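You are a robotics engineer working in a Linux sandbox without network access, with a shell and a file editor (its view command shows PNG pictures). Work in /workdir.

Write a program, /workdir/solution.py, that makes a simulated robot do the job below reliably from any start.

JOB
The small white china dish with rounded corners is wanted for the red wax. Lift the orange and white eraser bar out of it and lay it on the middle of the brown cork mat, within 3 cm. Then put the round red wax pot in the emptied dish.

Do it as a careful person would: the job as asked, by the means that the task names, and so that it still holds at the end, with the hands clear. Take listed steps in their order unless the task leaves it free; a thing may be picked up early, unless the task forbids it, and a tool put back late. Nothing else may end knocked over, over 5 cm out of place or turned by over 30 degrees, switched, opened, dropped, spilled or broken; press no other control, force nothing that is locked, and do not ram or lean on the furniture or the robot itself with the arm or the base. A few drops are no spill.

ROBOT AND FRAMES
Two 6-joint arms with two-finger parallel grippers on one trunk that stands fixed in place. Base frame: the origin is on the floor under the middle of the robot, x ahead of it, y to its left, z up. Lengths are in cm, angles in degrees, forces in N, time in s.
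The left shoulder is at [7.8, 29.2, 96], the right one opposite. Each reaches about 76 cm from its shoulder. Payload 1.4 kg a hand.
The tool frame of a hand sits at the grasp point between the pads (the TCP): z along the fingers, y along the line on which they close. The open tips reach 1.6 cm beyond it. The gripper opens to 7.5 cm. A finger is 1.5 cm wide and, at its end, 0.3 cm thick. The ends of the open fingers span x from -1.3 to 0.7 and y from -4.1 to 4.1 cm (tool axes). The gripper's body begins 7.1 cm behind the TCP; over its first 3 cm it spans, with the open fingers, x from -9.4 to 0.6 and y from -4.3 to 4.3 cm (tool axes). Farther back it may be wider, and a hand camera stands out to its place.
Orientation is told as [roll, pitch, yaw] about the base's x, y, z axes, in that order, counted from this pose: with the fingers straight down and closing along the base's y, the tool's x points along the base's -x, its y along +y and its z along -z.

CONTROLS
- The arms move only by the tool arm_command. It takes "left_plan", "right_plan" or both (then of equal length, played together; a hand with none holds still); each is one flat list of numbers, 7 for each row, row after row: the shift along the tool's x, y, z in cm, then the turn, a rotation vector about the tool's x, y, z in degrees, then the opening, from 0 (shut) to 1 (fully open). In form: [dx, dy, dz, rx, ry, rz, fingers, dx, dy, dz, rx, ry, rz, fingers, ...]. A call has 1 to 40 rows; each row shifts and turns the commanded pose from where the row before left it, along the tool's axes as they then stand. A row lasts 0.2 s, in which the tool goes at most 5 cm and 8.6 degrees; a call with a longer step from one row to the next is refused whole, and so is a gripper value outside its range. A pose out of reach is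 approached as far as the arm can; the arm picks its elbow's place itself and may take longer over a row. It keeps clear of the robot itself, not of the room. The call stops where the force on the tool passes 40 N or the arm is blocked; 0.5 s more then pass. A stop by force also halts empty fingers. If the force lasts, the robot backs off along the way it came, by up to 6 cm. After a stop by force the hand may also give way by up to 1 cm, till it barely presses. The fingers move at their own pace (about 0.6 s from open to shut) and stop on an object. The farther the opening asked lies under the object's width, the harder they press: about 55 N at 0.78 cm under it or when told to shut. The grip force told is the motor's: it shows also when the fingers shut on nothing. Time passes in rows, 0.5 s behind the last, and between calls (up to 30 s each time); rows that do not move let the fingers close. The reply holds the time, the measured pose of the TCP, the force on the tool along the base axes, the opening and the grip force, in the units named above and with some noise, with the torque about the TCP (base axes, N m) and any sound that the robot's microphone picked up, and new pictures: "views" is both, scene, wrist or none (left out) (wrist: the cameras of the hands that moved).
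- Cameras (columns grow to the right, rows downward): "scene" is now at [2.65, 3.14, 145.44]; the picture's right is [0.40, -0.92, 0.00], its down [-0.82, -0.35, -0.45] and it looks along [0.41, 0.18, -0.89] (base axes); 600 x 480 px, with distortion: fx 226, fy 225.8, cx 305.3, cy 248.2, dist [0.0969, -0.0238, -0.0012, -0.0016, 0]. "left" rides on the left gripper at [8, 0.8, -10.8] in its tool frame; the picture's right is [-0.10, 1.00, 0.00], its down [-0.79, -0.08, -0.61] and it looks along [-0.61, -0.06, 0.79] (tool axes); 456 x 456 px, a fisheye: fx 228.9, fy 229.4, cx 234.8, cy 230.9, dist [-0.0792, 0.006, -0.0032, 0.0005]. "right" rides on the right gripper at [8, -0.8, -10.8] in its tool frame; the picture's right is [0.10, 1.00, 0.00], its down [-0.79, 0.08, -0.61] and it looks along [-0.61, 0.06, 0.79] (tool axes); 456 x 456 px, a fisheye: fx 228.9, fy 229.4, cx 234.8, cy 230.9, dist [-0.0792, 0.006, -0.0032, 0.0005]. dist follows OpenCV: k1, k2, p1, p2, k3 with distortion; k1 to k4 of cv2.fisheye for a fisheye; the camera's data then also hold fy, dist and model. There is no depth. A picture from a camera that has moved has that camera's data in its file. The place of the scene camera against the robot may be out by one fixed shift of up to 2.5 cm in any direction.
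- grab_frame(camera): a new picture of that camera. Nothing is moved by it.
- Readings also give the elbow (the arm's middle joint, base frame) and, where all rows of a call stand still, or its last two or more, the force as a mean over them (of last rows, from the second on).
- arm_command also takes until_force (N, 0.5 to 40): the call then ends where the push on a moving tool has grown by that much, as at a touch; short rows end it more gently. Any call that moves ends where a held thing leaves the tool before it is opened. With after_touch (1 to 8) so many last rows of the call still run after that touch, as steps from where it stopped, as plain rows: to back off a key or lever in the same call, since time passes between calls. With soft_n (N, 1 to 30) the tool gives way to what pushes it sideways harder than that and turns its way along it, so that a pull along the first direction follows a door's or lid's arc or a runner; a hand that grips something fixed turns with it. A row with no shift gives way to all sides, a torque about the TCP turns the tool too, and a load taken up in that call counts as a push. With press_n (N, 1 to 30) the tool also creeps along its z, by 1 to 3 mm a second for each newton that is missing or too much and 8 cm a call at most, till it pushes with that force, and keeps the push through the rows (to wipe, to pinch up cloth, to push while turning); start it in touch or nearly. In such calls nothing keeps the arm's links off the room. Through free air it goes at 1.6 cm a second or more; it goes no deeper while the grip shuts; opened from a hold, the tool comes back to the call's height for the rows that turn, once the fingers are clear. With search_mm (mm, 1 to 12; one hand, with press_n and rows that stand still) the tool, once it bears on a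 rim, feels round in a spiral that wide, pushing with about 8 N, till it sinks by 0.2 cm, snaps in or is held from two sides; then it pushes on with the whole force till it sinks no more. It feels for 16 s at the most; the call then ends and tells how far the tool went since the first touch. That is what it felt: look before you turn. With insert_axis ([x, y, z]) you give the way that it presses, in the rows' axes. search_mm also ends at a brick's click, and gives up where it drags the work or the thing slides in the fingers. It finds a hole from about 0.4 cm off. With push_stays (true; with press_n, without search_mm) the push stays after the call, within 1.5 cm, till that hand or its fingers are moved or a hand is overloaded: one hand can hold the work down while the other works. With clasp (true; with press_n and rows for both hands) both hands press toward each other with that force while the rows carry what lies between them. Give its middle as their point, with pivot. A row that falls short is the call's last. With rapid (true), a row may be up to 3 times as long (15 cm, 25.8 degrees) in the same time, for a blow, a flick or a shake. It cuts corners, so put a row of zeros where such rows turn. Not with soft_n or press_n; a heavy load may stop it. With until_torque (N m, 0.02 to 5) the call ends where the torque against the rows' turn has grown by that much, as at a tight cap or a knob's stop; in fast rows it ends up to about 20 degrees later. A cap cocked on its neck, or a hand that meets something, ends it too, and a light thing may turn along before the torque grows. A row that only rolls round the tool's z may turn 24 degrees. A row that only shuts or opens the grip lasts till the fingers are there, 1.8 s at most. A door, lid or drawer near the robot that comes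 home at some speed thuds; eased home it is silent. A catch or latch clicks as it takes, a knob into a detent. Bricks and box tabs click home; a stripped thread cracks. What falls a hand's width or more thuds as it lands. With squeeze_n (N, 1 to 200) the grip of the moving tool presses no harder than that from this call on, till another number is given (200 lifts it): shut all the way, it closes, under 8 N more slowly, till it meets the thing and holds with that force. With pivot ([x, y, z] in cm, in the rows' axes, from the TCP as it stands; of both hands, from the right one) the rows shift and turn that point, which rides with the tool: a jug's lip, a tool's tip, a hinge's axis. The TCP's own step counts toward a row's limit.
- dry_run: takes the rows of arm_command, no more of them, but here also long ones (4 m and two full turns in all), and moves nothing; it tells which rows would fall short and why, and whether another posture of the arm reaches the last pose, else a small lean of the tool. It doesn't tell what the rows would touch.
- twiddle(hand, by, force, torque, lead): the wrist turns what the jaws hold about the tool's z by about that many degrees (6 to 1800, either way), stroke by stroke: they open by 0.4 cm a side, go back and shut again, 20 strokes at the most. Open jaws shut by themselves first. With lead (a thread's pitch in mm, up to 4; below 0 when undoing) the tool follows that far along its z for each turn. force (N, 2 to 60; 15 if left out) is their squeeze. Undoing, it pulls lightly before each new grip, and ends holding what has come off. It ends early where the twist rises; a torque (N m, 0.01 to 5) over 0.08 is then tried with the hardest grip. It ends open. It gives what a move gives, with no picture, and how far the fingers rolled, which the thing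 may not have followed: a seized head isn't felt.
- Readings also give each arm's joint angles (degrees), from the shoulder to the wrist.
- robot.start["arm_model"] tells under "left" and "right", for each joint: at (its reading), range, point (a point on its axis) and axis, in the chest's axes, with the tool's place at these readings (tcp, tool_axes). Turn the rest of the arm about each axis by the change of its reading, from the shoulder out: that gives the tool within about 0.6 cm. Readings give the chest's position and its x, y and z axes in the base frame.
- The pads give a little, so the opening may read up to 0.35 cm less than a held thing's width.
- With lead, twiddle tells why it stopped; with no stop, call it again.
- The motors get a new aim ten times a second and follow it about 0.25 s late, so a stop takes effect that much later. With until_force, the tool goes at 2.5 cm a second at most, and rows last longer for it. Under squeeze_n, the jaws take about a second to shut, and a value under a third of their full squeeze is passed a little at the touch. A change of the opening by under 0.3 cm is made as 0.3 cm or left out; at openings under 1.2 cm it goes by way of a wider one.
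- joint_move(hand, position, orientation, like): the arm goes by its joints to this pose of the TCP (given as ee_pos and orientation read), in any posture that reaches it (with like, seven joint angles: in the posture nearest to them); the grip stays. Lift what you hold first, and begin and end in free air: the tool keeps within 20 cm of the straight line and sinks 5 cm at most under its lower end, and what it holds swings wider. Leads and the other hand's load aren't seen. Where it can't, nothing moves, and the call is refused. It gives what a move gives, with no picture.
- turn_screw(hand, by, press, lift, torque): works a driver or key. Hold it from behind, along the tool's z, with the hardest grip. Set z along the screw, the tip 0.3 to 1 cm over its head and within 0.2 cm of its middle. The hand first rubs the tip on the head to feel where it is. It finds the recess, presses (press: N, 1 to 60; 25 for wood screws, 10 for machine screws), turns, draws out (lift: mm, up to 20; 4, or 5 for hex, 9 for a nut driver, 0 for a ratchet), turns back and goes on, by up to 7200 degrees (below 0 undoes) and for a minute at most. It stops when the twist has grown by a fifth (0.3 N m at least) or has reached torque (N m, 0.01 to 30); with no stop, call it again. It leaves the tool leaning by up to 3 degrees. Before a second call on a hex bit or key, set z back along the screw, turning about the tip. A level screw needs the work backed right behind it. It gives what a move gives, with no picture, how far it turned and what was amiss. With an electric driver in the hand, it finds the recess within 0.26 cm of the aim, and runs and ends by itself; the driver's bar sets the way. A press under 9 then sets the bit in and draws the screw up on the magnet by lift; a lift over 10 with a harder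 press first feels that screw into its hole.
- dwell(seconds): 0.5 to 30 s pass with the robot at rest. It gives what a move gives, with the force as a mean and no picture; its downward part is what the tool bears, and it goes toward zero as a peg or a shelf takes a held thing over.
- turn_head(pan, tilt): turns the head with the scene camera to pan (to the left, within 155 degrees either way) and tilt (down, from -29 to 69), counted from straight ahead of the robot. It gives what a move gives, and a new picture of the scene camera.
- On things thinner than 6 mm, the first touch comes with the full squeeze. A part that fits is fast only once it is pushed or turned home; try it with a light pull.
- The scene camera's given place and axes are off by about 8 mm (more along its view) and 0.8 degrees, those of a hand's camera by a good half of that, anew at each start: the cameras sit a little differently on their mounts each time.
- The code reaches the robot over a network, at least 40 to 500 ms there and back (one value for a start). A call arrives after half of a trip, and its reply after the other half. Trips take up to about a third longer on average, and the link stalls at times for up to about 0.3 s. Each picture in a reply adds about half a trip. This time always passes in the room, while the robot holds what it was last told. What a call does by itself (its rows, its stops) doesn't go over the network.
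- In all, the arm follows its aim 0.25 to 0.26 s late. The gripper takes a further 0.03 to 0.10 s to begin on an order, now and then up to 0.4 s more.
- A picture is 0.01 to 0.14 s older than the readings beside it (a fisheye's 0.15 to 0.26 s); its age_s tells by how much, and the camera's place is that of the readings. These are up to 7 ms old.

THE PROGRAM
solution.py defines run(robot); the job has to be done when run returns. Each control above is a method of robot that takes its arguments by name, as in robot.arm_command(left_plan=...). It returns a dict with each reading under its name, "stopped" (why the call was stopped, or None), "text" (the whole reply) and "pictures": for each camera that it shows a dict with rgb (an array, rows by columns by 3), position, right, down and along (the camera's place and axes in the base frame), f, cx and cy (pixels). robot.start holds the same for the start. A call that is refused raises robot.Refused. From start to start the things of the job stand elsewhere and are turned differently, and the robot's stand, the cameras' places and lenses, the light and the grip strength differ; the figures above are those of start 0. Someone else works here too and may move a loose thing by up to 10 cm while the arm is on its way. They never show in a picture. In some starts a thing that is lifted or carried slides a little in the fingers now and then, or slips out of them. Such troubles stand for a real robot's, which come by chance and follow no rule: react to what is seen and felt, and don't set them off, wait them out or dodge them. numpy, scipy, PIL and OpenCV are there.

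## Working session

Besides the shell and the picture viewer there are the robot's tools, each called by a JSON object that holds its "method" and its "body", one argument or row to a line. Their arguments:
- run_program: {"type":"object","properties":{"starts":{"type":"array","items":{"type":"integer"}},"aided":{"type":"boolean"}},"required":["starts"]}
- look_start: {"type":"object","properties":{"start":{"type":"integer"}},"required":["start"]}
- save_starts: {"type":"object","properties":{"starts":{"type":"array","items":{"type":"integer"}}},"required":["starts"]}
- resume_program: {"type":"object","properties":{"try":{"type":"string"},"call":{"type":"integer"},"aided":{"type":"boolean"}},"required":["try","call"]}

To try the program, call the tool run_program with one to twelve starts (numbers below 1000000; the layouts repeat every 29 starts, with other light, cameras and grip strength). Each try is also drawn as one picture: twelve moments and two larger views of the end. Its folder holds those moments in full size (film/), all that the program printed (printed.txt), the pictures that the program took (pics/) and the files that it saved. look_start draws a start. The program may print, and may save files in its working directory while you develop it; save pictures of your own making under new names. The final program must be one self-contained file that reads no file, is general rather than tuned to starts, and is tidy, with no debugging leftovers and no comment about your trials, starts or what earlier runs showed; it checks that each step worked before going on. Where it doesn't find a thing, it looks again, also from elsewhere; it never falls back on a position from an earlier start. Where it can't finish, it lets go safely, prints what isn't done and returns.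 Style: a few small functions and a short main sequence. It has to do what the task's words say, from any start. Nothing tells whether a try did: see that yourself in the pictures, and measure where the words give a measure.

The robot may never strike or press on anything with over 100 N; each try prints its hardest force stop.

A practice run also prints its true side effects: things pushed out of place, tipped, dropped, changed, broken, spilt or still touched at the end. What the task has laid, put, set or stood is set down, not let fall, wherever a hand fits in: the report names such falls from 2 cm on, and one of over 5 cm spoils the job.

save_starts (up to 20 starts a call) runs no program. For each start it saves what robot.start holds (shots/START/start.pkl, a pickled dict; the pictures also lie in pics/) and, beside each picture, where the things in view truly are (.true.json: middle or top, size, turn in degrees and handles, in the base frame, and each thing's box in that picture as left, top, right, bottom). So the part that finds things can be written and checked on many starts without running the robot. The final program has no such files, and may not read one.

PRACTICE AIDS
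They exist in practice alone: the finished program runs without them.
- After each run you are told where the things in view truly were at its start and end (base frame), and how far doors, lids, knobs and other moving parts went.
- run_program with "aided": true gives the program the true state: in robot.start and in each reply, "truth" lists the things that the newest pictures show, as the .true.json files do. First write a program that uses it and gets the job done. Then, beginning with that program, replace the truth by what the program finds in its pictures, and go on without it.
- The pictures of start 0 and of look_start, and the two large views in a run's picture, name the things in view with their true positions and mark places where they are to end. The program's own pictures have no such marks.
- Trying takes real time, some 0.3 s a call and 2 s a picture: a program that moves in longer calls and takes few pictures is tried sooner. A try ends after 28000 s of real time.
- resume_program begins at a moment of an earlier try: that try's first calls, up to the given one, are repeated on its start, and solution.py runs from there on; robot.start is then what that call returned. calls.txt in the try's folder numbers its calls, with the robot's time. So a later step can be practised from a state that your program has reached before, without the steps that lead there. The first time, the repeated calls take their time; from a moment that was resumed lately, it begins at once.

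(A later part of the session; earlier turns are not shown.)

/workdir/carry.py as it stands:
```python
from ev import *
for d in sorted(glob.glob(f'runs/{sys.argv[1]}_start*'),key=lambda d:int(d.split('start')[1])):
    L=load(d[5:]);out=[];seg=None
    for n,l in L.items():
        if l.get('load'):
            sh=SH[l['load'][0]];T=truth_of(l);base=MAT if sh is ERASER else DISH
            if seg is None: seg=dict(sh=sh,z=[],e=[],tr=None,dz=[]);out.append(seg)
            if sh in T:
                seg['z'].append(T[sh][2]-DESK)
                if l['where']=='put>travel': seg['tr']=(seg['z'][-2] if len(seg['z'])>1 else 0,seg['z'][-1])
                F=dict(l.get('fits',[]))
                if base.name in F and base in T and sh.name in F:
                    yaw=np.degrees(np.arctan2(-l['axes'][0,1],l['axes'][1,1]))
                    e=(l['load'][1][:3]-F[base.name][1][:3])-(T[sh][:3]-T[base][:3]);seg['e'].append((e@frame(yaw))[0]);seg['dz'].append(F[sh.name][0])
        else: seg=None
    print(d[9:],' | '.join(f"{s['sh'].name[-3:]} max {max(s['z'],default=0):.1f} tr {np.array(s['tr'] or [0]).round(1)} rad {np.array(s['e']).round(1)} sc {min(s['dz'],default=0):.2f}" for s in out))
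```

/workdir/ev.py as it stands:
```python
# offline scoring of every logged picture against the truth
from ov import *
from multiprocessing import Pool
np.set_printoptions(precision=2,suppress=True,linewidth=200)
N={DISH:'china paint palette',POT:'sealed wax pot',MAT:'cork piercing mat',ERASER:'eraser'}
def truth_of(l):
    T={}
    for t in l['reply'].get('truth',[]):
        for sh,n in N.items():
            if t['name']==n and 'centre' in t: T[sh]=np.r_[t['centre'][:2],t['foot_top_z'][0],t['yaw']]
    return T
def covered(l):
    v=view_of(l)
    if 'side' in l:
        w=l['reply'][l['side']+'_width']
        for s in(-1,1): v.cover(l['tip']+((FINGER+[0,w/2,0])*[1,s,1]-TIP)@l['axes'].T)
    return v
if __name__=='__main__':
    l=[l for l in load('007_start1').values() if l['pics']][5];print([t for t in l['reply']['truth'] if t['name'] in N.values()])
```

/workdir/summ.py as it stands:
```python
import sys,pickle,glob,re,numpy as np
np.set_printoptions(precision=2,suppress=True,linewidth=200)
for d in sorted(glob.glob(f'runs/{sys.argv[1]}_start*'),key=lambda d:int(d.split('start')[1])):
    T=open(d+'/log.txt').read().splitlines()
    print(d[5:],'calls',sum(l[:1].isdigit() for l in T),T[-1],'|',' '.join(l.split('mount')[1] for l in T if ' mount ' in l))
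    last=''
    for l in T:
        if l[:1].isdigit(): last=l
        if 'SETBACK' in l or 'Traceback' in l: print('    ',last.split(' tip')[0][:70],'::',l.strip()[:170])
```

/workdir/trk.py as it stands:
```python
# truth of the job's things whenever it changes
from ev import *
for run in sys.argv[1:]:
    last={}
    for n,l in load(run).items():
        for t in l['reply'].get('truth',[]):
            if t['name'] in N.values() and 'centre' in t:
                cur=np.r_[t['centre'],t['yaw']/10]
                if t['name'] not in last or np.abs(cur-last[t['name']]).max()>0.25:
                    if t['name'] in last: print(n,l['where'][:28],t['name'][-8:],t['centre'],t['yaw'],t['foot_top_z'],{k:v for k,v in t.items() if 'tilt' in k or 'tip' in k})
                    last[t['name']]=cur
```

{"method": "run_program", "body": {
  "starts": [100,101,102,103,104,105,106,107,108,109,110,111],
  "aided": true
}}

```text
start 100: the program ran to its end; ended at 179 s after 128 calls; force stops 0; side effects: none; picture: runs/011_start100/film.png
truly, at the start (base frame, cm): eraser middle [48.4, -5.3, 77.0], turned -45.0 degrees; cork piercing mat top [44.2, 11.7, 76.6], turned -47.0 degrees; sealed wax pot middle [59.6, -22.6, 76.9], turned -86.0 degrees; paint palette top [48.4, -5.3, 76.4], turned -45.0 degrees; cork piercing mat middle [44.2, 11.7, 76.3], turned -45.0 degrees; china paint palette middle [48.4, -5.3, 77.0], turned -45.0 degrees
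truly, at the end (base frame, cm): eraser middle [44.3, 11.7, 77.2], turned -46.0 degrees; cork piercing mat top [44.2, 11.7, 76.6], turned -47.0 degrees; sealed wax pot middle [48.2, -4.9, 77.3], turned -43.0 degrees; paint palette top [48.4, -5.2, 76.4], turned -45.0 degrees; gift card blank middle [39.0, 53.5, 76.0], turned -41.0 degrees; gift card blank middle [33.9, 58.1, 76.0], turned -44.0 degrees; wet wipe pack middle [58.0, 47.8, 77.0]; ink mixing tile middle [46.3, 64.0, 76.3], turned -43.0 degrees; cork piercing mat middle [44.2, 11.7, 76.3], turned -45.0 degrees; paper scrap middle [59.9, 40.4, 76.1], its own corners [[58.9, 40.2, 76.3], [60.0, 39.3, 76.1], [60.9, 40.6, 76.2], [59.8, 41.4, 76.1]], 100% lying open; spray bottle cap middle [65.6, 41.2, 86.6], turned 105.0 degrees; small spray bottle middle [65.6, 41.2, 81.0], turned 105.0 degrees; china paint palette middle [48.4, -5.2, 77.0], turned -45.0 degrees
truly, parts that move: greeting card front turns from 0 (shut) to 180 (open) degrees: 32 at the start, 32 to 32 on the way, 32 at the end; box front flap turns from 90 (shut) to 0 (open) degrees: 12 at the start, 12 to 12 on the way, 12 at the end; box bottom flap turns from 90 (shut) to 0 (open) degrees: 6.7 at the start, 6.7 to 6.7 on the way, 6.7 at the end; box top flap turns from 90 (shut) to 0 (open) degrees: 22 at the start, 22 to 22 on the way, 22 at the end; flowered closing flap turns from 90 (shut) to 0 (open) degrees: 57 at the start, 57 to 57 on the way, 57 at the end; spray button slides from 0 (shut) to 6 (open) mm: -0 at the start, -0 to -0 on the way, -0 at the end; tool case flap turns from 0 (shut) to 170 (open) degrees: -0 at the start, -0 to -0 on the way, -0 at the end
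Trying again: the wax pot has moved.

start 101: the program ran to its end; ended at 152 s after 112 calls; force stops 0; side effects: none; picture: runs/011_start101/film.png
truly, at the start (base frame, cm): eraser middle [48.4, -5.3, 77.0], turned -45.0 degrees; cork piercing mat top [44.2, 11.7, 76.6], turned -47.0 degrees; sealed wax pot middle [46.5, -13.6, 76.9], turned -140.0 degrees; paint palette top [48.4, -5.3, 76.4], turned -45.0 degrees; cork piercing mat middle [44.2, 11.7, 76.3], turned -45.0 degrees; china paint palette middle [48.4, -5.3, 77.0], turned -45.0 degrees; box front flap middle [64.9, 7.6, 78.4], turned to 12.0 degrees (shut 90.0, open 0.0); box bottom flap middle [69.3, 11.8, 76.7], turned to 6.7 degrees (shut 90.0, open 0.0); paper scrap middle [59.9, 40.4, 76.1], its own corners [[58.9, 40.2, 76.3], [60.0, 39.3, 76.1], [60.9, 40.6, 76.2], [59.8, 41.4, 76.1]], 100% lying open; spray bottle cap middle [65.6, 41.2, 86.6], turned 105.0 degrees; spray button middle [65.6, 41.2, 86.8], slid to -0.0 (shut 0.0, open 0.6); box cover middle [73.9, 16.1, 76.5], turned -47.0 degrees; small spray bottle middle [65.6, 41.2, 81.0], turned 105.0 degrees; wet wipe pack middle [58.0, 47.8, 77.0]; gift card blank middle [39.0, 53.5, 76.0], turned -41.0 degrees; cutting mat middle [77.8, 14.1, 76.1], turned -45.0 degrees
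truly, at the end (base frame, cm): eraser middle [44.4, 11.6, 77.2], turned -45.0 degrees; cork piercing mat top [44.2, 11.7, 76.6], turned -47.0 degrees; sealed wax pot middle [48.4, -5.2, 77.3], turned -113.0 degrees; paint palette top [48.4, -5.3, 76.4], turned -45.0 degrees; gift card blank middle [39.0, 53.5, 76.0], turned -41.0 degrees; gift card blank middle [33.9, 58.1, 76.0], turned -44.0 degrees; wet wipe pack middle [58.0, 47.8, 77.0]; ink mixing tile middle [46.3, 64.0, 76.3], turned -43.0 degrees; cork piercing mat middle [44.2, 11.7, 76.3], turned -45.0 degrees; paper scrap middle [59.9, 40.4, 76.1], its own corners [[58.9, 40.2, 76.3], [60.0, 39.3, 76.1], [60.9, 40.6, 76.2], [59.8, 41.4, 76.1]], 100% lying open; spray bottle cap middle [65.6, 41.2, 86.6], turned 105.0 degrees; spray button middle [65.6, 41.2, 86.8], slid to -0.0 (shut 0.0, open 0.6); small spray bottle middle [65.6, 41.2, 81.0], turned 105.0 degrees; china paint palette middle [48.4, -5.3, 77.0], turned -45.0 degrees
truly, parts that move: box front flap turns from 90 (shut) to 0 (open) degrees: 12 at the start, 12 to 12 on the way, 12 at the end; box bottom flap turns from 90 (shut) to 0 (open) degrees: 6.7 at the start, 6.7 to 6.7 on the way, 6.7 at the end; spray button slides from 0 (shut) to 6 (open) mm: -0 at the start, -0 to -0 on the way, -0 at the end; greeting card front turns from 0 (shut) to 180 (open) degrees: 32 at the start, 32 to 32 on the way, 32 at the end; box top flap turns from 90 (shut) to 0 (open) degrees: 22 at the start, 22 to 22 on the way, 22 at the end; flowered closing flap turns from 90 (shut) to 0 (open) degrees: 57 at the start, 57 to 57 on the way, 57 at the end

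start 102: the program ran to its end; ended at 199 s after 159 calls; force stops 0; side effects: none; picture: runs/011_start102/film.png
truly, at the start (base frame, cm): eraser middle [48.4, -5.3, 77.0], turned -45.0 degrees; cork piercing mat top [44.2, 11.7, 76.6], turned -47.0 degrees; sealed wax pot middle [56.1, -2.1, 76.9], turned -43.0 degrees; paint palette top [48.4, -5.3, 76.4], turned -45.0 degrees; cork piercing mat middle [44.2, 11.7, 76.3], turned -45.0 degrees; china paint palette middle [48.4, -5.3, 77.0], turned -45.0 degrees; box front flap middle [64.9, 7.6, 78.4], turned to 12.0 degrees (shut 90.0, open 0.0)
truly, at the end (base frame, cm): eraser middle [44.3, 11.7, 77.2], turned -45.0 degrees; cork piercing mat top [44.2, 11.7, 76.6], turned -47.0 degrees; sealed wax pot middle [48.2, -5.2, 77.3], turned -57.0 degrees; paint palette top [48.4, -5.2, 76.4], turned -45.0 degrees; gift card blank middle [39.0, 53.5, 76.0], turned -41.0 degrees; gift card blank middle [33.9, 58.1, 76.0], turned -44.0 degrees; wet wipe pack middle [58.0, 47.8, 77.0]; ink mixing tile middle [46.3, 64.0, 76.3], turned -43.0 degrees; paper scrap middle [59.9, 40.4, 76.1], its own corners [[58.9, 40.2, 76.3], [60.0, 39.3, 76.1], [60.9, 40.6, 76.2], [59.8, 41.4, 76.1]], 100% lying open; cork piercing mat middle [44.2, 11.7, 76.3], turned -45.0 degrees; spray bottle cap middle [65.6, 41.2, 86.6], turned 105.0 degrees; spray button middle [65.6, 41.2, 86.8], slid to -0.0 (shut 0.0, open 0.6); small spray bottle middle [65.6, 41.2, 81.0], turned 105.0 degrees; china paint palette middle [48.4, -5.2, 77.0], turned -45.0 degrees
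truly, parts that move: box front flap turns from 90 (shut) to 0 (open) degrees: 12 at the start, 12 to 12 on the way, 12 at the end; greeting card front turns from 0 (shut) to 180 (open) degrees: 32 at the start, 32 to 32 on the way, 32 at the end; spray button slides from 0 (shut) to 6 (open) mm: -0 at the start, -0 to -0 on the way, -0 at the end; box bottom flap turns from 90 (shut) to 0 (open) degrees: 6.7 at the start, 6.7 to 6.7 on the way, 6.7 at the end; box top flap turns from 90 (shut) to 0 (open) degrees: 22 at the start, 22 to 22 on the way, 22 at the end; flowered closing flap turns from 90 (shut) to 0 (open) degrees: 57 at the start, 57 to 57 on the way, 57 at the end
Trying again: the wax pot has moved.
Trying again: the right hand was stopped: stopped in row 1 (right hand): the held thing left the tool; the commanded pose is now the measured one.

start 103: the program ran to its end; ended at 137 s after 106 calls; force stops 0; side effects: none; picture: runs/011_start103/film.png
truly, at the start (base frame, cm): eraser middle [44.9, -8.8, 77.0], turned -45.0 degrees; cork piercing mat top [40.7, 8.1, 76.6], turned -47.0 degrees; sealed wax pot middle [56.9, -6.0, 76.9], turned -117.0 degrees; paint palette top [44.9, -8.8, 76.4], turned -45.0 degrees; cork piercing mat middle [40.7, 8.1, 76.3], turned -45.0 degrees; china paint palette middle [44.9, -8.8, 77.0], turned -45.0 degrees; box front flap middle [61.4, 4.0, 78.4], turned to 12.0 degrees (shut 90.0, open 0.0); spray bottle cap middle [62.1, 37.7, 86.6], turned 105.0 degrees; box bottom flap middle [65.8, 8.2, 76.7], turned to 6.7 degrees (shut 90.0, open 0.0); gift card blank middle [35.4, 50.0, 76.0], turned -41.0 degrees; small spray bottle middle [62.1, 37.7, 81.0], turned 105.0 degrees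; wet wipe pack middle [54.4, 44.3, 77.0]; box cover middle [70.4, 12.6, 76.5], turned -47.0 degrees
truly, at the end (base frame, cm): eraser middle [40.5, 8.1, 77.2], turned 45.0 degrees; cork piercing mat top [40.7, 8.1, 76.6], turned -47.0 degrees; sealed wax pot middle [45.0, -8.8, 77.3], turned -102.0 degrees; paint palette top [44.9, -8.8, 76.4], turned -45.0 degrees; gift card blank middle [35.4, 50.0, 76.0], turned -41.0 degrees; gift card blank middle [30.3, 54.5, 76.0], turned -44.0 degrees; gift card blank middle [25.8, 59.6, 76.0], turned -48.0 degrees; ink mixing tile middle [42.8, 60.5, 76.3], turned -43.0 degrees; wet wipe pack middle [54.4, 44.3, 77.0]; gift card blank middle [20.7, 64.1, 76.0], turned -43.0 degrees; spray bottle cap middle [62.1, 37.7, 86.6], turned 105.0 degrees; paper scrap middle [56.4, 36.8, 76.1], its own corners [[55.3, 36.6, 76.3], [56.4, 35.8, 76.1], [57.4, 37.1, 76.2], [56.3, 37.9, 76.1]], 100% lying open; small spray bottle middle [62.1, 37.7, 81.0], turned 105.0 degrees; folded greeting card middle [32.5, 71.4, 76.0], turned -42.0 degrees; cork piercing mat middle [40.7, 8.1, 76.3], turned -45.0 degrees; china paint palette middle [44.9, -8.8, 77.0], turned -45.0 degrees
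truly, parts that move: box front flap turns from 90 (shut) to 0 (open) degrees: 12 at the start, 12 to 12 on the way, 12 at the end; box bottom flap turns from 90 (shut) to 0 (open) degrees: 6.7 at the start, 6.7 to 6.7 on the way, 6.7 at the end; greeting card front turns from 0 (shut) to 180 (open) degrees: 32 at the start, 32 to 32 on the way, 32 at the end; box top flap turns from 90 (shut) to 0 (open) degrees: 22 at the start, 22 to 22 on the way, 22 at the end; spray button slides from 0 (shut) to 6 (open) mm: -0 at the start, -0 to -0 on the way, -0 at the end

start 104: the program ran to its end; ended at 131 s after 97 calls; force stops 0; side effects: none; picture: runs/011_start104/film.png
truly, at the start (base frame, cm): eraser middle [44.9, -1.7, 77.0], turned -45.0 degrees; cork piercing mat top [40.7, 15.2, 76.6], turned -47.0 degrees; sealed wax pot middle [55.6, -1.3, 76.9], turned 72.0 degrees; paint palette top [44.9, -1.7, 76.4], turned -45.0 degrees; cork piercing mat middle [40.7, 15.2, 76.3], turned -45.0 degrees; china paint palette middle [44.9, -1.7, 77.0], turned -45.0 degrees; box front flap middle [61.4, 11.1, 78.4], turned to 12.0 degrees (shut 90.0, open 0.0); box bottom flap middle [65.8, 15.3, 76.7], turned to 6.7 degrees (shut 90.0, open 0.0); spray bottle cap middle [62.0, 44.8, 86.6], turned 105.0 degrees; small spray bottle middle [62.0, 44.8, 81.0], turned 105.0 degrees; box cover middle [70.4, 19.7, 76.5], turned -47.0 degrees; wet wipe pack middle [54.4, 51.4, 77.0]; gift card blank middle [35.4, 57.1, 76.0], turned -41.0 degrees; cutting mat middle [74.2, 17.7, 76.1], turned -45.0 degrees
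truly, at the end (base frame, cm): eraser middle [40.7, 15.2, 77.2], turned -45.0 degrees; cork piercing mat top [40.7, 15.2, 76.6], turned -47.0 degrees; sealed wax pot middle [44.8, -1.7, 77.3], turned 85.0 degrees; paint palette top [44.8, -1.7, 76.4], turned -45.0 degrees; gift card blank middle [35.4, 57.1, 76.0], turned -41.0 degrees; gift card blank middle [30.3, 61.6, 76.0], turned -44.0 degrees; cork piercing mat middle [40.7, 15.2, 76.3], turned -45.0 degrees; gift card blank middle [25.8, 66.7, 76.0], turned -48.0 degrees; wet wipe pack middle [54.4, 51.4, 77.0]; spray bottle cap middle [62.0, 44.8, 86.6], turned 105.0 degrees; ink mixing tile middle [42.8, 67.5, 76.3], turned -43.0 degrees; small spray bottle middle [62.0, 44.8, 81.0], turned 105.0 degrees; word sticker middle [63.4, 53.1, 77.4], turned -64.0 degrees; word sticker middle [65.3, 49.2, 77.3], turned -64.0 degrees
truly, parts that move: box front flap turns from 90 (shut) to 0 (open) degrees: 12 at the start, 12 to 12 on the way, 12 at the end; box bottom flap turns from 90 (shut) to 0 (open) degrees: 6.7 at the start, 6.7 to 6.7 on the way, 6.7 at the end; greeting card front turns from 0 (shut) to 180 (open) degrees: 32 at the start, 32 to 32 on the way, 32 at the end; box top flap turns from 90 (shut) to 0 (open) degrees: 22 at the start, 22 to 22 on the way, 22 at the end; spray button slides from 0 (shut) to 6 (open) mm: -0 at the start, -0 to -0 on the way, -0 at the end; flowered closing flap turns from 90 (shut) to 0 (open) degrees: 57 at the start, 57 to 57 on the way, 57 at the end

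start 105: the program ran to its end; ended at 136 s after 105 calls; force stops 0; side effects: none; picture: runs/011_start105/film.png
truly, at the start (base frame, cm): eraser middle [52.0, -1.8, 77.0], turned -45.0 degrees; cork piercing mat top [47.7, 15.2, 76.6], turned -47.0 degrees; sealed wax pot middle [60.0, -5.1, 76.9], turned -167.0 degrees; paint palette top [52.0, -1.8, 76.4], turned -45.0 degrees; china paint palette middle [52.0, -1.8, 77.0], turned -45.0 degrees; cork piercing mat middle [47.7, 15.2, 76.3], turned -45.0 degrees; box front flap middle [68.4, 11.1, 78.4], turned to 12.0 degrees (shut 90.0, open 0.0)
truly, at the end (base frame, cm): eraser middle [47.8, 15.2, 77.2], turned -45.0 degrees; cork piercing mat top [47.7, 15.2, 76.6], turned -47.0 degrees; sealed wax pot middle [51.6, -1.7, 77.3], turned -140.0 degrees; paint palette top [51.8, -1.6, 76.4], turned -45.0 degrees; gift card blank middle [42.5, 57.1, 76.0], turned -41.0 degrees; gift card blank middle [37.4, 61.6, 76.0], turned -44.0 degrees; gift card blank middle [32.9, 66.7, 76.0], turned -48.0 degrees; cork piercing mat middle [47.7, 15.2, 76.3], turned -45.0 degrees; gift card blank middle [27.8, 71.2, 76.0], turned -43.0 degrees; wet wipe pack middle [61.5, 51.4, 77.0]; ink mixing tile middle [49.9, 67.5, 76.3], turned -43.0 degrees; spray bottle cap middle [69.1, 44.8, 86.6], turned 105.0 degrees; small spray bottle middle [69.1, 44.8, 81.0], turned 105.0 degrees
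truly, parts that move: box front flap turns from 90 (shut) to 0 (open) degrees: 12 at the start, 12 to 12 on the way, 12 at the end; box bottom flap turns from 90 (shut) to 0 (open) degrees: 6.7 at the start, 6.7 to 6.7 on the way, 6.7 at the end; box top flap turns from 90 (shut) to 0 (open) degrees: 22 at the start, 22 to 22 on the way, 22 at the end; flowered closing flap turns from 90 (shut) to 0 (open) degrees: 57 at the start, 57 to 57 on the way, 57 at the end; spray button slides from 0 (shut) to 6 (open) mm: -0 at the start, -0 to -0 on the way, -0 at the end

start 106: the program ran to its end; ended at 162 s after 125 calls; force stops 0; side effects: none; picture: runs/011_start106/film.png
truly, at the start (base frame, cm): eraser middle [52.0, -8.8, 77.0], turned -45.0 degrees; cork piercing mat top [47.7, 8.1, 76.6], turned -47.0 degrees; sealed wax pot middle [61.8, -18.5, 76.9], turned -165.0 degrees; paint palette top [52.0, -8.8, 76.4], turned -45.0 degrees; china paint palette middle [52.0, -8.8, 77.0], turned -45.0 degrees; cork piercing mat middle [47.7, 8.1, 76.3], turned -45.0 degrees; box front flap middle [68.4, 4.0, 78.4], turned to 12.0 degrees (shut 90.0, open 0.0)
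truly, at the end (base frame, cm): eraser middle [48.6, 9.1, 77.2], turned 46.0 degrees; cork piercing mat top [47.7, 8.1, 76.6], turned -47.0 degrees; sealed wax pot middle [52.0, -8.8, 77.3], turned -137.0 degrees; paint palette top [52.0, -8.8, 76.4], turned -45.0 degrees; gift card blank middle [37.4, 54.5, 76.0], turned -44.0 degrees; gift card blank middle [42.5, 50.0, 76.0], turned -41.0 degrees; gift card blank middle [32.9, 59.6, 76.0], turned -48.0 degrees; ink mixing tile middle [49.9, 60.5, 76.3], turned -43.0 degrees; wet wipe pack middle [61.5, 44.3, 77.0]; folded greeting card middle [39.6, 71.4, 76.0], turned -42.0 degrees; paper scrap middle [63.4, 36.8, 76.1], its own corners [[62.4, 36.6, 76.3], [63.5, 35.8, 76.1], [64.5, 37.1, 76.2], [63.4, 37.9, 76.1]], 100% lying open; cork piercing mat middle [47.7, 8.1, 76.3], turned -45.0 degrees; spray bottle cap middle [69.1, 37.7, 86.6], turned 105.0 degrees; spray button middle [69.1, 37.7, 86.8], slid to -0.0 (shut 0.0, open 0.6); china paint palette middle [52.0, -8.8, 77.0], turned -45.0 degrees
truly, parts that move: box front flap turns from 90 (shut) to 0 (open) degrees: 12 at the start, 12 to 12 on the way, 12 at the end; greeting card front turns from 0 (shut) to 180 (open) degrees: 32 at the start, 32 to 32 on the way, 32 at the end; box bottom flap turns from 90 (shut) to 0 (open) degrees: 6.7 at the start, 6.7 to 6.7 on the way, 6.7 at the end; box top flap turns from 90 (shut) to 0 (open) degrees: 22 at the start, 22 to 22 on the way, 22 at the end; spray button slides from 0 (shut) to 6 (open) mm: -0 at the start, -0 to -0 on the way, -0 at the end
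Trying again: the wax pot has moved.

start 107: the program ran to its end; ended at 158 s after 106 calls; force stops 0; side effects: none; picture: runs/011_start107/film.png
truly, at the start (base frame, cm): eraser middle [48.4, -5.3, 77.0], turned -45.0 degrees; cork piercing mat top [44.2, 11.7, 76.6], turned -47.0 degrees; sealed wax pot middle [57.1, -25.2, 76.9], turned 127.0 degrees; paint palette top [48.4, -5.3, 76.4], turned -45.0 degrees; cork piercing mat middle [44.2, 11.7, 76.3], turned -45.0 degrees; china paint palette middle [48.4, -5.3, 77.0], turned -45.0 degrees; box front flap middle [64.9, 7.6, 78.4], turned to 12.0 degrees (shut 90.0, open 0.0); box bottom flap middle [69.3, 11.8, 76.7], turned to 6.7 degrees (shut 90.0, open 0.0)
truly, at the end (base frame, cm): eraser middle [44.1, 11.8, 77.2], turned -45.0 degrees; cork piercing mat top [44.2, 11.7, 76.6], turned -47.0 degrees; sealed wax pot middle [48.2, -5.2, 77.3], turned 163.0 degrees; paint palette top [48.4, -5.3, 76.4], turned -45.0 degrees; gift card blank middle [39.0, 53.5, 76.0], turned -41.0 degrees; gift card blank middle [33.9, 58.1, 76.0], turned -44.0 degrees; gift card blank middle [29.3, 63.1, 76.0], turned -48.0 degrees; wet wipe pack middle [58.0, 47.8, 77.0]; ink mixing tile middle [46.3, 64.0, 76.3], turned -43.0 degrees; cork piercing mat middle [44.2, 11.7, 76.3], turned -45.0 degrees; spray bottle cap middle [65.6, 41.2, 86.6], turned 105.0 degrees; small spray bottle middle [65.6, 41.2, 81.0], turned 105.0 degrees; china paint palette middle [48.4, -5.3, 77.0], turned -45.0 degrees
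truly, parts that move: box front flap turns from 90 (shut) to 0 (open) degrees: 12 at the start, 12 to 12 on the way, 12 at the end; box bottom flap turns from 90 (shut) to 0 (open) degrees: 6.7 at the start, 6.7 to 6.7 on the way, 6.7 at the end; greeting card front turns from 0 (shut) to 180 (open) degrees: 32 at the start, 32 to 32 on the way, 32 at the end; box top flap turns from 90 (shut) to 0 (open) degrees: 22 at the start, 22 to 22 on the way, 22 at the end; spray button slides from 0 (shut) to 6 (open) mm: -0 at the start, -0 to -0 on the way, -0 at the end; flowered closing flap turns from 90 (shut) to 0 (open) degrees: 57 at the start, 57 to 57 on the way, 57 at the end

start 108: the program ran to its end; ended at 136 s after 113 calls; force stops 0; side effects: none; picture: runs/011_start108/film.png
truly, at the start (base frame, cm): eraser middle [48.4, -5.3, 77.0], turned -45.0 degrees; cork piercing mat top [44.2, 11.7, 76.6], turned -47.0 degrees; sealed wax pot middle [51.8, -22.5, 76.9], turned -65.0 degrees; paint palette top [48.4, -5.3, 76.4], turned -45.0 degrees; cork piercing mat middle [44.2, 11.7, 76.3], turned -45.0 degrees; china paint palette middle [48.4, -5.3, 77.0], turned -45.0 degrees; box front flap middle [64.9, 7.6, 78.4], turned to 12.0 degrees (shut 90.0, open 0.0); box bottom flap middle [69.3, 11.8, 76.7], turned to 6.7 degrees (shut 90.0, open 0.0)
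truly, at the end (base frame, cm): eraser middle [44.3, 11.7, 77.2], turned -46.0 degrees; cork piercing mat top [44.2, 11.7, 76.6], turned -47.0 degrees; sealed wax pot middle [48.3, -5.1, 77.3], turned -35.0 degrees; paint palette top [48.3, -5.2, 76.4], turned -46.0 degrees; gift card blank middle [39.0, 53.5, 76.0], turned -41.0 degrees; gift card blank middle [33.9, 58.1, 76.0], turned -44.0 degrees; gift card blank middle [29.3, 63.1, 76.0], turned -48.0 degrees; gift card blank middle [24.3, 67.7, 76.0], turned -43.0 degrees; wet wipe pack middle [58.0, 47.8, 77.0]; ink mixing tile middle [46.3, 64.0, 76.3], turned -43.0 degrees; cork piercing mat middle [44.2, 11.7, 76.3], turned -45.0 degrees; spray bottle cap middle [65.6, 41.2, 86.6], turned 105.0 degrees; small spray bottle middle [65.6, 41.2, 81.0], turned 105.0 degrees; greeting card front middle [35.6, 75.3, 78.1], turned to 32.0 degrees (shut 0.0, open 180.0); folded greeting card middle [36.1, 75.0, 76.0], turned -42.0 degrees; china paint palette middle [48.3, -5.2, 77.0], turned -46.0 degrees
truly, parts that move: box front flap turns from 90 (shut) to 0 (open) degrees: 12 at the start, 12 to 12 on the way, 12 at the end; box bottom flap turns from 90 (shut) to 0 (open) degrees: 6.7 at the start, 6.7 to 6.7 on the way, 6.7 at the end; greeting card front turns from 0 (shut) to 180 (open) degrees: 32 at the start, 32 to 32 on the way, 32 at the end; box top flap turns from 90 (shut) to 0 (open) degrees: 22 at the start, 22 to 22 on the way, 22 at the end; spray button slides from 0 (shut) to 6 (open) mm: -0 at the start, -0 to -0 on the way, -0 at the end; flowered closing flap turns from 90 (shut) to 0 (open) degrees: 57 at the start, 57 to 57 on the way, 57 at the end

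start 109: the program ran to its end; ended at 188 s after 113 calls; force stops 0; side effects: none; picture: runs/011_start109/film.png
truly, at the start (base frame, cm): eraser middle [41.4, -5.3, 77.0], turned -45.0 degrees; cork piercing mat top [37.1, 11.7, 76.6], turned -47.0 degrees; sealed wax pot middle [49.4, -10.5, 76.9], turned -115.0 degrees; paint palette top [41.4, -5.3, 76.4], turned -45.0 degrees; china paint palette middle [41.4, -5.3, 77.0], turned -45.0 degrees; cork piercing mat middle [37.1, 11.7, 76.3], turned -45.0 degrees; box front flap middle [57.8, 7.6, 78.4], turned to 12.0 degrees (shut 90.0, open 0.0); box bottom flap middle [62.3, 11.8, 76.7], turned to 6.7 degrees (shut 90.0, open 0.0); box cover middle [66.9, 16.1, 76.5], turned -47.0 degrees; spray bottle cap middle [58.5, 41.2, 86.6], turned 105.0 degrees; spray button middle [58.5, 41.2, 86.8], slid to -0.0 (shut 0.0, open 0.6); small spray bottle middle [58.5, 41.2, 81.0], turned 105.0 degrees; cutting mat middle [70.7, 14.1, 76.1], turned -45.0 degrees; wet wipe pack middle [50.9, 47.8, 77.0]
truly, at the end (base frame, cm): eraser middle [37.2, 11.7, 77.2], turned -45.0 degrees; cork piercing mat top [37.1, 11.7, 76.6], turned -47.0 degrees; sealed wax pot middle [41.3, -5.4, 77.3], turned -91.0 degrees; paint palette top [41.3, -5.3, 76.4], turned -45.0 degrees; gift card blank middle [31.9, 53.5, 76.0], turned -41.0 degrees; gift card blank middle [26.8, 58.1, 76.0], turned -44.0 degrees; wet wipe pack middle [50.9, 47.8, 77.0]; spray bottle cap middle [58.5, 41.2, 86.6], turned 105.0 degrees; gift card blank middle [22.3, 63.1, 76.0], turned -48.0 degrees; ink mixing tile middle [39.2, 64.0, 76.3], turned -43.0 degrees; small spray bottle middle [58.5, 41.2, 81.0], turned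 105.0 degrees; cork piercing mat middle [37.1, 11.7, 76.3], turned -45.0 degrees; word sticker middle [59.9, 49.5, 77.4], turned -64.0 degrees; word sticker middle [61.8, 45.6, 77.3], turned -64.0 degrees; word sticker middle [62.7, 50.1, 79.0], turned -64.0 degrees; word sticker middle [61.7, 54.7, 79.7], turned -64.0 degrees
truly, parts that move: box front flap turns from 90 (shut) to 0 (open) degrees: 12 at the start, 12 to 12 on the way, 12 at the end; box bottom flap turns from 90 (shut) to 0 (open) degrees: 6.7 at the start, 6.7 to 6.7 on the way, 6.7 at the end; spray button slides from 0 (shut) to 6 (open) mm: -0 at the start, -0 to -0 on the way, -0 at the end; box top flap turns from 90 (shut) to 0 (open) degrees: 22 at the start, 22 to 22 on the way, 22 at the end; flowered closing flap turns from 90 (shut) to 0 (open) degrees: 57 at the start, 57 to 57 on the way, 57 at the end

start 110: the program ran to its end; ended at 160 s after 111 calls; force stops 0; side effects: none; picture: runs/011_start110/film.png
truly, at the start (base frame, cm): eraser middle [52.0, -1.7, 77.0], turned -45.0 degrees; cork piercing mat top [47.7, 15.2, 76.6], turned -47.0 degrees; sealed wax pot middle [51.3, -15.0, 76.9], turned -23.0 degrees; paint palette top [52.0, -1.7, 76.4], turned -45.0 degrees; cork piercing mat middle [47.7, 15.2, 76.3], turned -45.0 degrees; china paint palette middle [52.0, -1.7, 77.0], turned -45.0 degrees; box front flap middle [68.4, 11.1, 78.4], turned to 12.0 degrees (shut 90.0, open 0.0)
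truly, at the end (base frame, cm): eraser middle [47.7, 15.1, 77.2], turned -45.0 degrees; cork piercing mat top [47.7, 15.2, 76.6], turned -47.0 degrees; sealed wax pot middle [51.8, -1.5, 77.3], turned 1.0 degrees; paint palette top [51.8, -1.6, 76.4], turned -46.0 degrees; gift card blank middle [42.5, 57.1, 76.0], turned -41.0 degrees; gift card blank middle [37.4, 61.6, 76.0], turned -44.0 degrees; gift card blank middle [32.9, 66.7, 76.0], turned -48.0 degrees; cork piercing mat middle [47.7, 15.2, 76.3], turned -45.0 degrees; gift card blank middle [27.8, 71.2, 76.0], turned -43.0 degrees; wet wipe pack middle [61.5, 51.4, 77.0]; ink mixing tile middle [49.8, 67.5, 76.3], turned -43.0 degrees; spray bottle cap middle [69.1, 44.8, 86.6], turned 105.0 degrees
truly, parts that move: box front flap turns from 90 (shut) to 0 (open) degrees: 12 at the start, 12 to 12 on the way, 12 at the end; spray button slides from 0 (shut) to 6 (open) mm: -0 at the start, -0 to -0 on the way, -0 at the end; box bottom flap turns from 90 (shut) to 0 (open) degrees: 6.7 at the start, 6.7 to 6.7 on the way, 6.7 at the end; box top flap turns from 90 (shut) to 0 (open) degrees: 22 at the start, 22 to 22 on the way, 22 at the end; flowered closing flap turns from 90 (shut) to 0 (open) degrees: 57 at the start, 57 to 57 on the way, 57 at the end

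start 111: the program ran to its end; ended at 127 s after 103 calls; force stops 0; side effects: none; picture: runs/011_start111/film.png
truly, at the start (base frame, cm): eraser middle [44.9, -8.8, 77.0], turned -45.0 degrees; cork piercing mat top [40.7, 8.1, 76.6], turned -47.0 degrees; sealed wax pot middle [57.7, -12.9, 76.9], turned -166.0 degrees; paint palette top [44.9, -8.8, 76.4], turned -45.0 degrees; china paint palette middle [44.9, -8.8, 77.0], turned -45.0 degrees; cork piercing mat middle [40.7, 8.1, 76.3], turned -45.0 degrees; box front flap middle [61.4, 4.0, 78.4], turned to 12.0 degrees (shut 90.0, open 0.0); box bottom flap middle [65.8, 8.2, 76.7], turned to 6.7 degrees (shut 90.0, open 0.0); spray bottle cap middle [62.1, 37.7, 86.6], turned 105.0 degrees; spray button middle [62.1, 37.7, 86.8], slid to -0.0 (shut 0.0, open 0.6); small spray bottle middle [62.1, 37.7, 81.0], turned 105.0 degrees; gift card blank middle [35.4, 50.0, 76.0], turned -41.0 degrees; box cover middle [70.4, 12.6, 76.5], turned -47.0 degrees
truly, at the end (base frame, cm): eraser middle [40.5, 7.9, 77.2], turned 45.0 degrees; cork piercing mat top [40.7, 8.1, 76.6], turned -47.0 degrees; sealed wax pot middle [44.8, -8.8, 77.3], turned -141.0 degrees; paint palette top [44.9, -8.8, 76.4], turned -45.0 degrees; gift card blank middle [35.4, 50.0, 76.0], turned -41.0 degrees; gift card blank middle [30.3, 54.5, 76.0], turned -44.0 degrees; gift card blank middle [25.8, 59.6, 76.0], turned -48.0 degrees; ink mixing tile middle [42.8, 60.5, 76.3], turned -43.0 degrees; wet wipe pack middle [54.4, 44.3, 77.0]; spray bottle cap middle [62.1, 37.7, 86.6], turned 105.0 degrees; spray button middle [62.1, 37.7, 86.8], slid to -0.0 (shut 0.0, open 0.6); paper scrap middle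 [56.4, 36.8, 76.1], its own corners [[55.3, 36.6, 76.3], [56.4, 35.8, 76.1], [57.4, 37.1, 76.2], [56.3, 37.9, 76.1]], 100% lying open; small spray bottle middle [62.1, 37.7, 81.0], turned 105.0 degrees; cork piercing mat middle [40.7, 8.1, 76.3], turned -45.0 degrees; china paint palette middle [44.9, -8.8, 77.0], turned -45.0 degrees; word sticker middle [63.5, 46.0, 77.4], turned -64.0 degrees
truly, parts that move: box front flap turns from 90 (shut) to 0 (open) degrees: 12 at the start, 12 to 12 on the way, 12 at the end; box bottom flap turns from 90 (shut) to 0 (open) degrees: 6.7 at the start, 6.7 to 6.7 on the way, 6.7 at the end; spray button slides from 0 (shut) to 6 (open) mm: -0 at the start, -0 to -0 on the way, -0 at the end; greeting card front turns from 0 (shut) to 180 (open) degrees: 32 at the start, 32 to 32 on the way, 32 at the end; box top flap turns from 90 (shut) to 0 (open) degrees: 22 at the start, 22 to 22 on the way, 22 at the end
```

```bash
cd /workdir && python summ.py 011; echo; python trk.py 011_start106; echo; grep -nE "put|find cork|fit eraser" runs/011_start106/log.txt | head -36 | cut -c1-190
```

```text
011_start100 calls 128 cpu 6.6 |  [0.34 0.27 0.35]  [-0.03 -0.36 -0.38]
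     82 t111.0 r pick>steer>aim>sight>look :: SETBACK the wax pot has moved
011_start101 calls 112 cpu 7.2 |  [-0.26 0.14 -0.17]  [0.17 0.00 -0.30]
011_start102 calls 159 cpu 8.6 |  [-0.27 -0.05 0.40]  [-0.59 0.35 0.67]
     79 t100.8 r pick>steer>aim>sight>look :: SETBACK the wax pot has moved
     107 t131.5 r put>travel :: SETBACK the right hand was stopped: stopped in row 1 (right hand): the held thing left the tool; the commanded pose is now the measured one
011_start103 calls 106 cpu 5.7 |  [-0.05 0.16 -0.33]  [0.13 0.57 0.41]
011_start104 calls 97 cpu 6.9 |  [-0.37 0.39 0.74]  [0.10 -0.12 0.35]
011_start105 calls 105 cpu 7.6 |  [-0.25 0.23 -0.15]  [0.09 -0.16 0.29]
011_start106 calls 125 cpu 6.5 |  [0.54 -0.03 -0.99]  [-0.52 -0.45 0.10]
     77 t105.0 r pick>steer>aim>sight>look :: SETBACK the wax pot has moved
011_start107 calls 106 cpu 6.6 |  [0.83 -0.13 -0.43]  [-0.37 -0.13 0.36]
011_start108 calls 113 cpu 6.1 |  [0.44 -0.03 -0.49]  [0.50 -0.34 -0.80]
011_start109 calls 113 cpu 7.9 |  [-0.18 -0.09 0.23]  [-0.17 0.12 -0.38]
011_start110 calls 111 cpu 7.7 |  [0.33 0.20 -0.22]  [-0.45 0.28 0.62]
011_start111 calls 103 cpu 5.2 |  [0.51 0.07 -0.26]  [-0.56 -0.06 0.45]

46 put>travel>rise eraser [51.9, -8.9, 78.0] -45.0 [77.4, 78.6] {'tilt': 1}
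47 put>travel>rise eraser [51.5, -9.2, 78.5] -45.0 [77.9, 79.2] {'tilt': 2}
48 put>travel>rise eraser [52.0, -8.8, 80.4] -45.0 [79.8, 81.1] {'tilt': 2}
49 put>travel eraser [48.1, 7.9, 80.6] 44.0 [79.8, 81.5] {'tilt': 4}
51 put>steer>travel eraser [47.6, 8.3, 80.5] 45.0 [79.6, 81.4] {'tilt': 6}
53 put>steer>sink eraser [47.7, 8.4, 79.8] 46.0 [79.0, 80.7] {'tilt': 6}
54 put>steer>sink eraser [47.7, 8.3, 79.1] 46.0 [78.2, 80.0] {'tilt': 6}
55 put>steer>sink eraser [47.6, 8.3, 78.6] 46.0 [77.7, 79.5] {'tilt': 6}
57 put>steer>sink eraser [47.6, 8.3, 77.5] 46.0 [76.6, 78.4] {'tilt': 6}
58 put>steer>sink eraser [48.0, 8.5, 77.3] 46.0 [76.6, 77.9] {'tilt': 1}
60 put>steer>sink eraser [48.6, 9.0, 77.2] 46.0 [76.6, 77.8] {'tilt': 0}
74 pick>steer>sink  wax pot [57.9, -21.9, 76.9] -169.0 [76.0, 77.7] {'tilt': 0}
75 pick>steer>sink  wax pot [55.2, -24.2, 76.9] -171.0 [76.0, 77.7] {'tilt': 0}
103 put>travel>rise  wax pot [54.8, -24.3, 77.2] -171.0 [76.3, 78.2] {'tilt': 1}
104 put>travel>rise  wax pot [55.2, -24.2, 79.6] -171.0 [78.6, 80.5] {'tilt': 2}
105 put>travel>rise  wax pot [55.2, -24.2, 80.2] -171.0 [79.2, 81.1] {'tilt': 2}
106 put>travel  wax pot [52.7, -8.4, 81.7] -137.0 [80.8, 82.6] {'tilt': 1}
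108 put>steer>travel  wax pot [51.4, -8.8, 80.0] -137.0 [79.0, 80.9] {'tilt': 2}
110 put>steer>sink  wax pot [51.7, -8.7, 80.0] -137.0 [79.1, 81.0] {'tilt': 1}
112 put>steer>sink  wax pot [52.2, -8.8, 80.1] -137.0 [79.2, 81.0] {'tilt': 0}
114 put>steer>sink  wax pot [52.2, -8.8, 79.7] -137.0 [78.8, 80.6] {'tilt': 1}
116 put>steer>sink  wax pot [52.3, -8.7, 79.0] -137.0 [78.1, 79.9] {'tilt': 1}
117 put>steer>sink  wax pot [52.1, -8.8, 78.1] -137.0 [77.2, 79.0] {'tilt': 1}
118 put>steer>sink  wax pot [52.0, -8.8, 77.5] -137.0 [76.5, 78.4] {'tilt': 1}

5:      find cork mat ok 1.00/0.25 [49.28 9.17 76.02 135 0 -0] [0.14 -0.26 0.03] n 6
15:      find cork mat ok 1.00/0.76 [48.12 8.93 75.99 134 -0 -0] [0.27 -0.60 0.52] n 5
29:      find cork mat ok 0.99/0.57 [47.12 8.34 76.01 133 0 0] [-0.26 1.65 0.34] n 5
33:      plan right cost 223 yaw 315 put 403 lean 30 [0.00 0.40 0.00]
42:      plan right cost 135 yaw 314 put 403 lean 30 [0.00 0.00 0.00]
68:46 t67.3 r put>travel>rise tip [51.77 -8.28 77.89] miss [-0.37 -0.15 -0.50] yaw -46 lean 30 w 2.13 g 18.5 F [-2.5 -2.2  0.1] 
69:47 t68.4 r put>travel>rise tip [51.40 -8.57 78.45] miss [-0.38 -0.27 -1.30] yaw -46 lean 29 w 2.13 g 18.9 F [ 0.1  0.3 -2. ] 
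70:48 t69.3 r put>travel>rise tip [51.87 -8.26 80.29] miss [0.10 0.05 0.51] yaw -46 lean 29 w 2.13 g 19.0 F [-8.3 -5.7 -2.1] 
71:49 t72.6 r put>travel tip [47.69 8.44 81.67] miss [0.57 0.10 1.38] yaw 43 lean 31 w 2.1 g 19.9 F [2.6 1.5 0. ] 
72:50 t73.6 r put>steer>aim>sight>look tip [47.68 8.43 81.62]  yaw 43 lean 31 w 2.1 g 19.8 F [-0.5 -1.3 -0.2] 
73:      fit eraser 0.27 [47.71 8.45 81.06 43 -6 -1] [-0.10 -0.76 1.21]
74:      find cork mat ok 1.00/0.47 [47.32 8.69 76.01 134 -0 0] [-0.55 -0.90 0.30] n 3
75:51 t74.7 r put>steer>travel tip [47.18 8.75 81.26] miss [-0.13 0.08 -0.06] yaw 45 lean 30 w 2.1 g 20.0 F [2.8 1.8 0.2] 
76:52 t75.6 r put>steer>aim>sight>look tip [47.22 8.70 81.24]  yaw 45 lean 30 w 2.1 g 19.7 F [-2.3 -2.  -0.1] 
77:      fit eraser 0.04 [47.24 8.72 80.93 45 2 1] [-0.66 -0.81 0.15]
78:      find cork mat ok 1.00/0.56 [47.38 8.62 76.00 134 0 0] [-0.57 -0.83 0.26] n 5
79:53 t76.9 r put>steer>sink tip [47.41 8.76 80.53] miss [0.04 0.16 0.30] yaw 44 lean 30 w 2.1 g 20.0 F [-3.2 -2.7  1.4] 
80:54 t78.0 r put>steer>sink tip [47.43 8.67 79.75] miss [0.06 0.07 0.02] yaw 44 lean 30 w 2.1 g 19.5 F [-0.1 -0.1  1.6] 
81:55 t79.0 r put>steer>sink tip [47.33 8.62 79.26] miss [-0.03 0.02 0.03] yaw 44 lean 30 w 2.1 g 19.2 F [0.  0.1 0.4] 
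82:56 t80.1 r put>steer>aim>sight>look tip [47.32 8.62 79.26]  yaw 44 lean 30 w 2.1 g 19.6 F [0.  0.3 1.2] 
83:      fit eraser 0.03 [47.34 8.64 78.83 45 2 1] [-0.55 -0.76 0.10]
84:      find cork mat ok 1.00/0.47 [47.47 8.54 76.00 134 0 -0] [-0.57 -0.79 0.36] n 5
85:57 t81.5 r put>steer>sink tip [47.45 8.62 78.15] miss [-0.00 0.09 0.00] yaw 45 lean 30 w 2.1 g 19.6 F [ 0.2 -0.2  1.5] 
86:58 t82.6 r put>steer>sink tip [47.74 8.77 77.80] miss [0.28 0.24 0.45] yaw 45 lean 31 w 2.1 g 19.5 F [-0.2 -0.1  3.4] 
87:59 t83.6 r put>steer>sink tip [47.92 8.92 77.73] miss [0.33 0.27 0.70] yaw 45 lean 32 w 2.1 g 19.9 F [5.3 5.7 4.4] 
88:60 t84.6 r put>steer>sink tip [48.25 9.27 77.69] miss [0.48 0.45 0.66] yaw 45 lean 33 w 2.1 g 19.6 F [4.  3.3 6.8] 
89:61 t85.5 r put>steer>sink tip [48.25 9.28 77.68] miss [0.12 0.13 0.64] yaw 45 lean 34 w 2.1 g 19.5 F [2.7 3.1 7.6] 
90:62 t86.4 r put>steer>sink tip [48.38 9.41 77.61] miss [0.23 0.25 0.57] yaw 45 lean 35 w 2.1 g 19.8 F [1.6 1.9 9.3] 
91:63 t88.0 r put>release>grip tip [48.20 9.20 76.78]  yaw 45 lean 34 w 3.0 g 0.1 F [1.  2.7 7.3] 
92:64 t88.8 r put>release>rise tip [47.84 8.89 76.86] miss [-0.66 -0.59 -1.51] yaw 45 lean 32 w 3.0 g 0.0 F [-4.6 -4.1  0.5] 
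93:65 t90.2 r put>release>rise tip [47.59 8.56 81.03] miss [-0.61 -0.65 -2.79] yaw 45 lean 28 w 3.0 g 0.1 F [-0.9  0.1 -2. ] 
94:66 t91.1 r put>release>rise tip [48.52 9.35 85.21] miss [0.31 0.15 1.43] yaw 45 lean 30 w 3.0 g 0.0 F [-3.3 -2.  -2.4] 
95:67 t92.0 r put>sight>look tip [48.52 9.31 85.20]  yaw 45 lean 30 w 3.0 g 0.1 F [-3.4 -2.1 -0.8] 
96:      find cork mat ok 1.00/0.47 [47.38 8.33 76.00 134 -0 -0] [-0.63 -0.85 0.36] n 7
98:      plan right cost 82 yaw 10 put 405 lean 34 [0.00 0.00 0.00]
102:      plan right cost 67 yaw 10 put 405 lean 30 [0.00 0.00 0.00]
```

```bash
cd /workdir && python trk.py 011_start102 | cut -c1-120; python carry.py 011 | cut -c1-200 | tail -30
```

```text
50 put>travel>rise eraser [48.3, -5.4, 77.7] -46.0 [77.0, 78.3] {'tilt': 1}
51 put>travel>rise eraser [48.0, -5.2, 78.8] -46.0 [78.1, 79.5] {'tilt': 2}
52 put>travel>rise eraser [48.5, -5.6, 80.3] -46.0 [79.6, 81.0] {'tilt': 2}
53 put>travel eraser [43.3, 11.2, 80.5] -46.0 [79.9, 81.2] {'tilt': 1}
55 put>steer>travel eraser [44.1, 11.5, 81.0] -45.0 [80.4, 81.6] {'tilt': 0}
57 put>steer>sink eraser [44.4, 11.5, 80.5] -45.0 [79.9, 81.2] {'tilt': 0}
58 put>steer>sink eraser [44.6, 11.4, 80.0] -45.0 [79.4, 80.6] {'tilt': 1}
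59 put>steer>sink eraser [44.6, 11.4, 79.4] -45.0 [78.7, 80.0] {'tilt': 1}
61 put>steer>sink eraser [44.3, 11.6, 78.3] -45.0 [77.7, 78.9] {'tilt': 1}
62 put>steer>sink eraser [44.3, 11.7, 77.5] -45.0 [76.9, 78.1] {'tilt': 1}
63 put>steer>sink eraser [44.3, 11.7, 77.2] -45.0 [76.6, 77.8] {'tilt': 1}
74 pick>steer>sink  wax pot [58.8, -6.8, 76.9] -43.0 [76.0, 77.7] {'tilt': 0}
75 pick>steer>sink  wax pot [60.0, -9.0, 76.9] -43.0 [76.0, 77.7] {'tilt': 0}
104 put>travel>rise  wax pot [60.0, -8.9, 77.9] -43.0 [77.0, 78.8] {'tilt': 1}
105 put>travel>rise  wax pot [59.1, -9.3, 78.1] -43.0 [77.0, 79.1] {'tilt': 3}
106 put>travel>rise  wax pot [60.3, -8.9, 79.6] -42.0 [78.6, 80.6] {'tilt': 3}
107 put>travel  wax pot [59.4, -8.5, 76.9] -81.0 [76.0, 77.7] {'tilt': 0}
135 put>travel>rise  wax pot [59.6, -8.5, 77.7] -80.0 [76.8, 78.6] {'tilt': 1}
136 put>travel>rise  wax pot [58.9, -8.7, 78.4] -80.0 [77.4, 79.4] {'tilt': 3}
137 put>travel>rise  wax pot [59.6, -8.5, 80.5] -80.0 [79.5, 81.4] {'tilt': 2}
138 put>travel  wax pot [48.8, -5.7, 80.8] -58.0 [79.8, 81.8] {'tilt': 3}
140 put>steer>travel  wax pot [48.4, -5.2, 80.8] -57.0 [79.9, 81.8] {'tilt': 2}
143 put>steer>sink  wax pot [48.6, -5.1, 80.4] -57.0 [79.5, 81.3] {'tilt': 1}
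144 put>steer>sink  wax pot [48.5, -5.1, 80.0] -57.0 [79.1, 80.9] {'tilt': 1}
146 put>steer>sink  wax pot [48.4, -5.2, 79.5] -57.0 [78.6, 80.4] {'tilt': 1}
148 put>steer>sink  wax pot [48.4, -5.1, 78.3] -57.0 [77.4, 79.2] {'tilt': 1}
149 put>steer>sink  wax pot [48.3, -5.2, 77.6] -57.0 [76.7, 78.5] {'tilt': 1}
150 put>steer>sink  wax pot [48.3, -5.2, 77.3] -57.0 [76.4, 78.2] {'tilt': 1}
start100 ser max 4.3 tr [3.9 4.3] rad [ 0.  -0.1 -0. ] sc 0.71 | pot max 4.0 tr [3.6 3.8] rad [-0.  0.  0.] sc 0.64
start101 ser max 4.1 tr [3.8 4. ] rad [-0.1 -0.1 -0.2] sc 0.78 | pot max 4.5 tr [3.6 4.5] rad [-0.  -0.1  0. ] sc 0.78
start102 ser max 4.4 tr [3.6 3.9] rad [-0.2 -0.1 -0.1] sc 0.84 | pot max 2.6 tr [2.6 0. ] rad [] sc 0.00 | pot max 3.9 tr [3.5 3.8] rad [-0.  -0.   0.1] sc 0.75
start103 ser max 4.2 tr [3.3 4.1] rad [0.1 0.1 0.1] sc 0.66 | pot max 4.1 tr [3.5 4. ] rad [-0.2 -0.1 -0.1] sc 0.83
start104 ser max 3.8 tr [3.3 3.8] rad [ 0. -0. -0.] sc 0.75 | pot max 4.0 tr [3.4 3.9] rad [-0.1 -0.1  0. ] sc 0.73
start105 ser max 4.1 tr [3.5 4.1] rad [-0. -0. -0.] sc 0.68 | pot max 4.1 tr [3.6 4. ] rad [0.1 0.1 0.2] sc 0.75
start106 ser max 3.8 tr [3.8 3.8] rad [-0.  -0.1 -0.1] sc 0.03 | pot max 4.8 tr [3.2 4.8] rad [-0.  -0.1 -0.1] sc 0.84
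start107 ser max 4.4 tr [3.3 4. ] rad [-0.   0.1  0.1] sc 0.74 | pot max 3.5 tr [3.5 3.5] rad [-0.  -0.1 -0.1] sc 0.81
start108 ser max 4.2 tr [3.7 4.2] rad [-0.1 -0.1 -0.1] sc 0.69 | pot max 4.3 tr [3.6 4.3] rad [-0.1 -0.1 -0.1 -0.  -0.1] sc 0.80
start109 ser max 3.5 tr [3.5 3.4] rad [-0.1 -0.1 -0.1] sc 0.79 | pot max 3.8 tr [3.6 3.8] rad [-0. -0. -0.] sc 0.81
start110 ser max 4.5 tr [3.6 4.3] rad [-0.1  0.   0.  -0.  -0. ] sc 0.78 | pot max 4.7 tr [3.1 4.7] rad [-0.1 -0.1 -0.1] sc 0.83
start111 ser max 4.1 tr [3.6 4. ] rad [0.2 0.2 0.2] sc 0.70 | pot max 4.0 tr [3.7 4. ] rad [-0.   0.   0.1] sc 0.82
```

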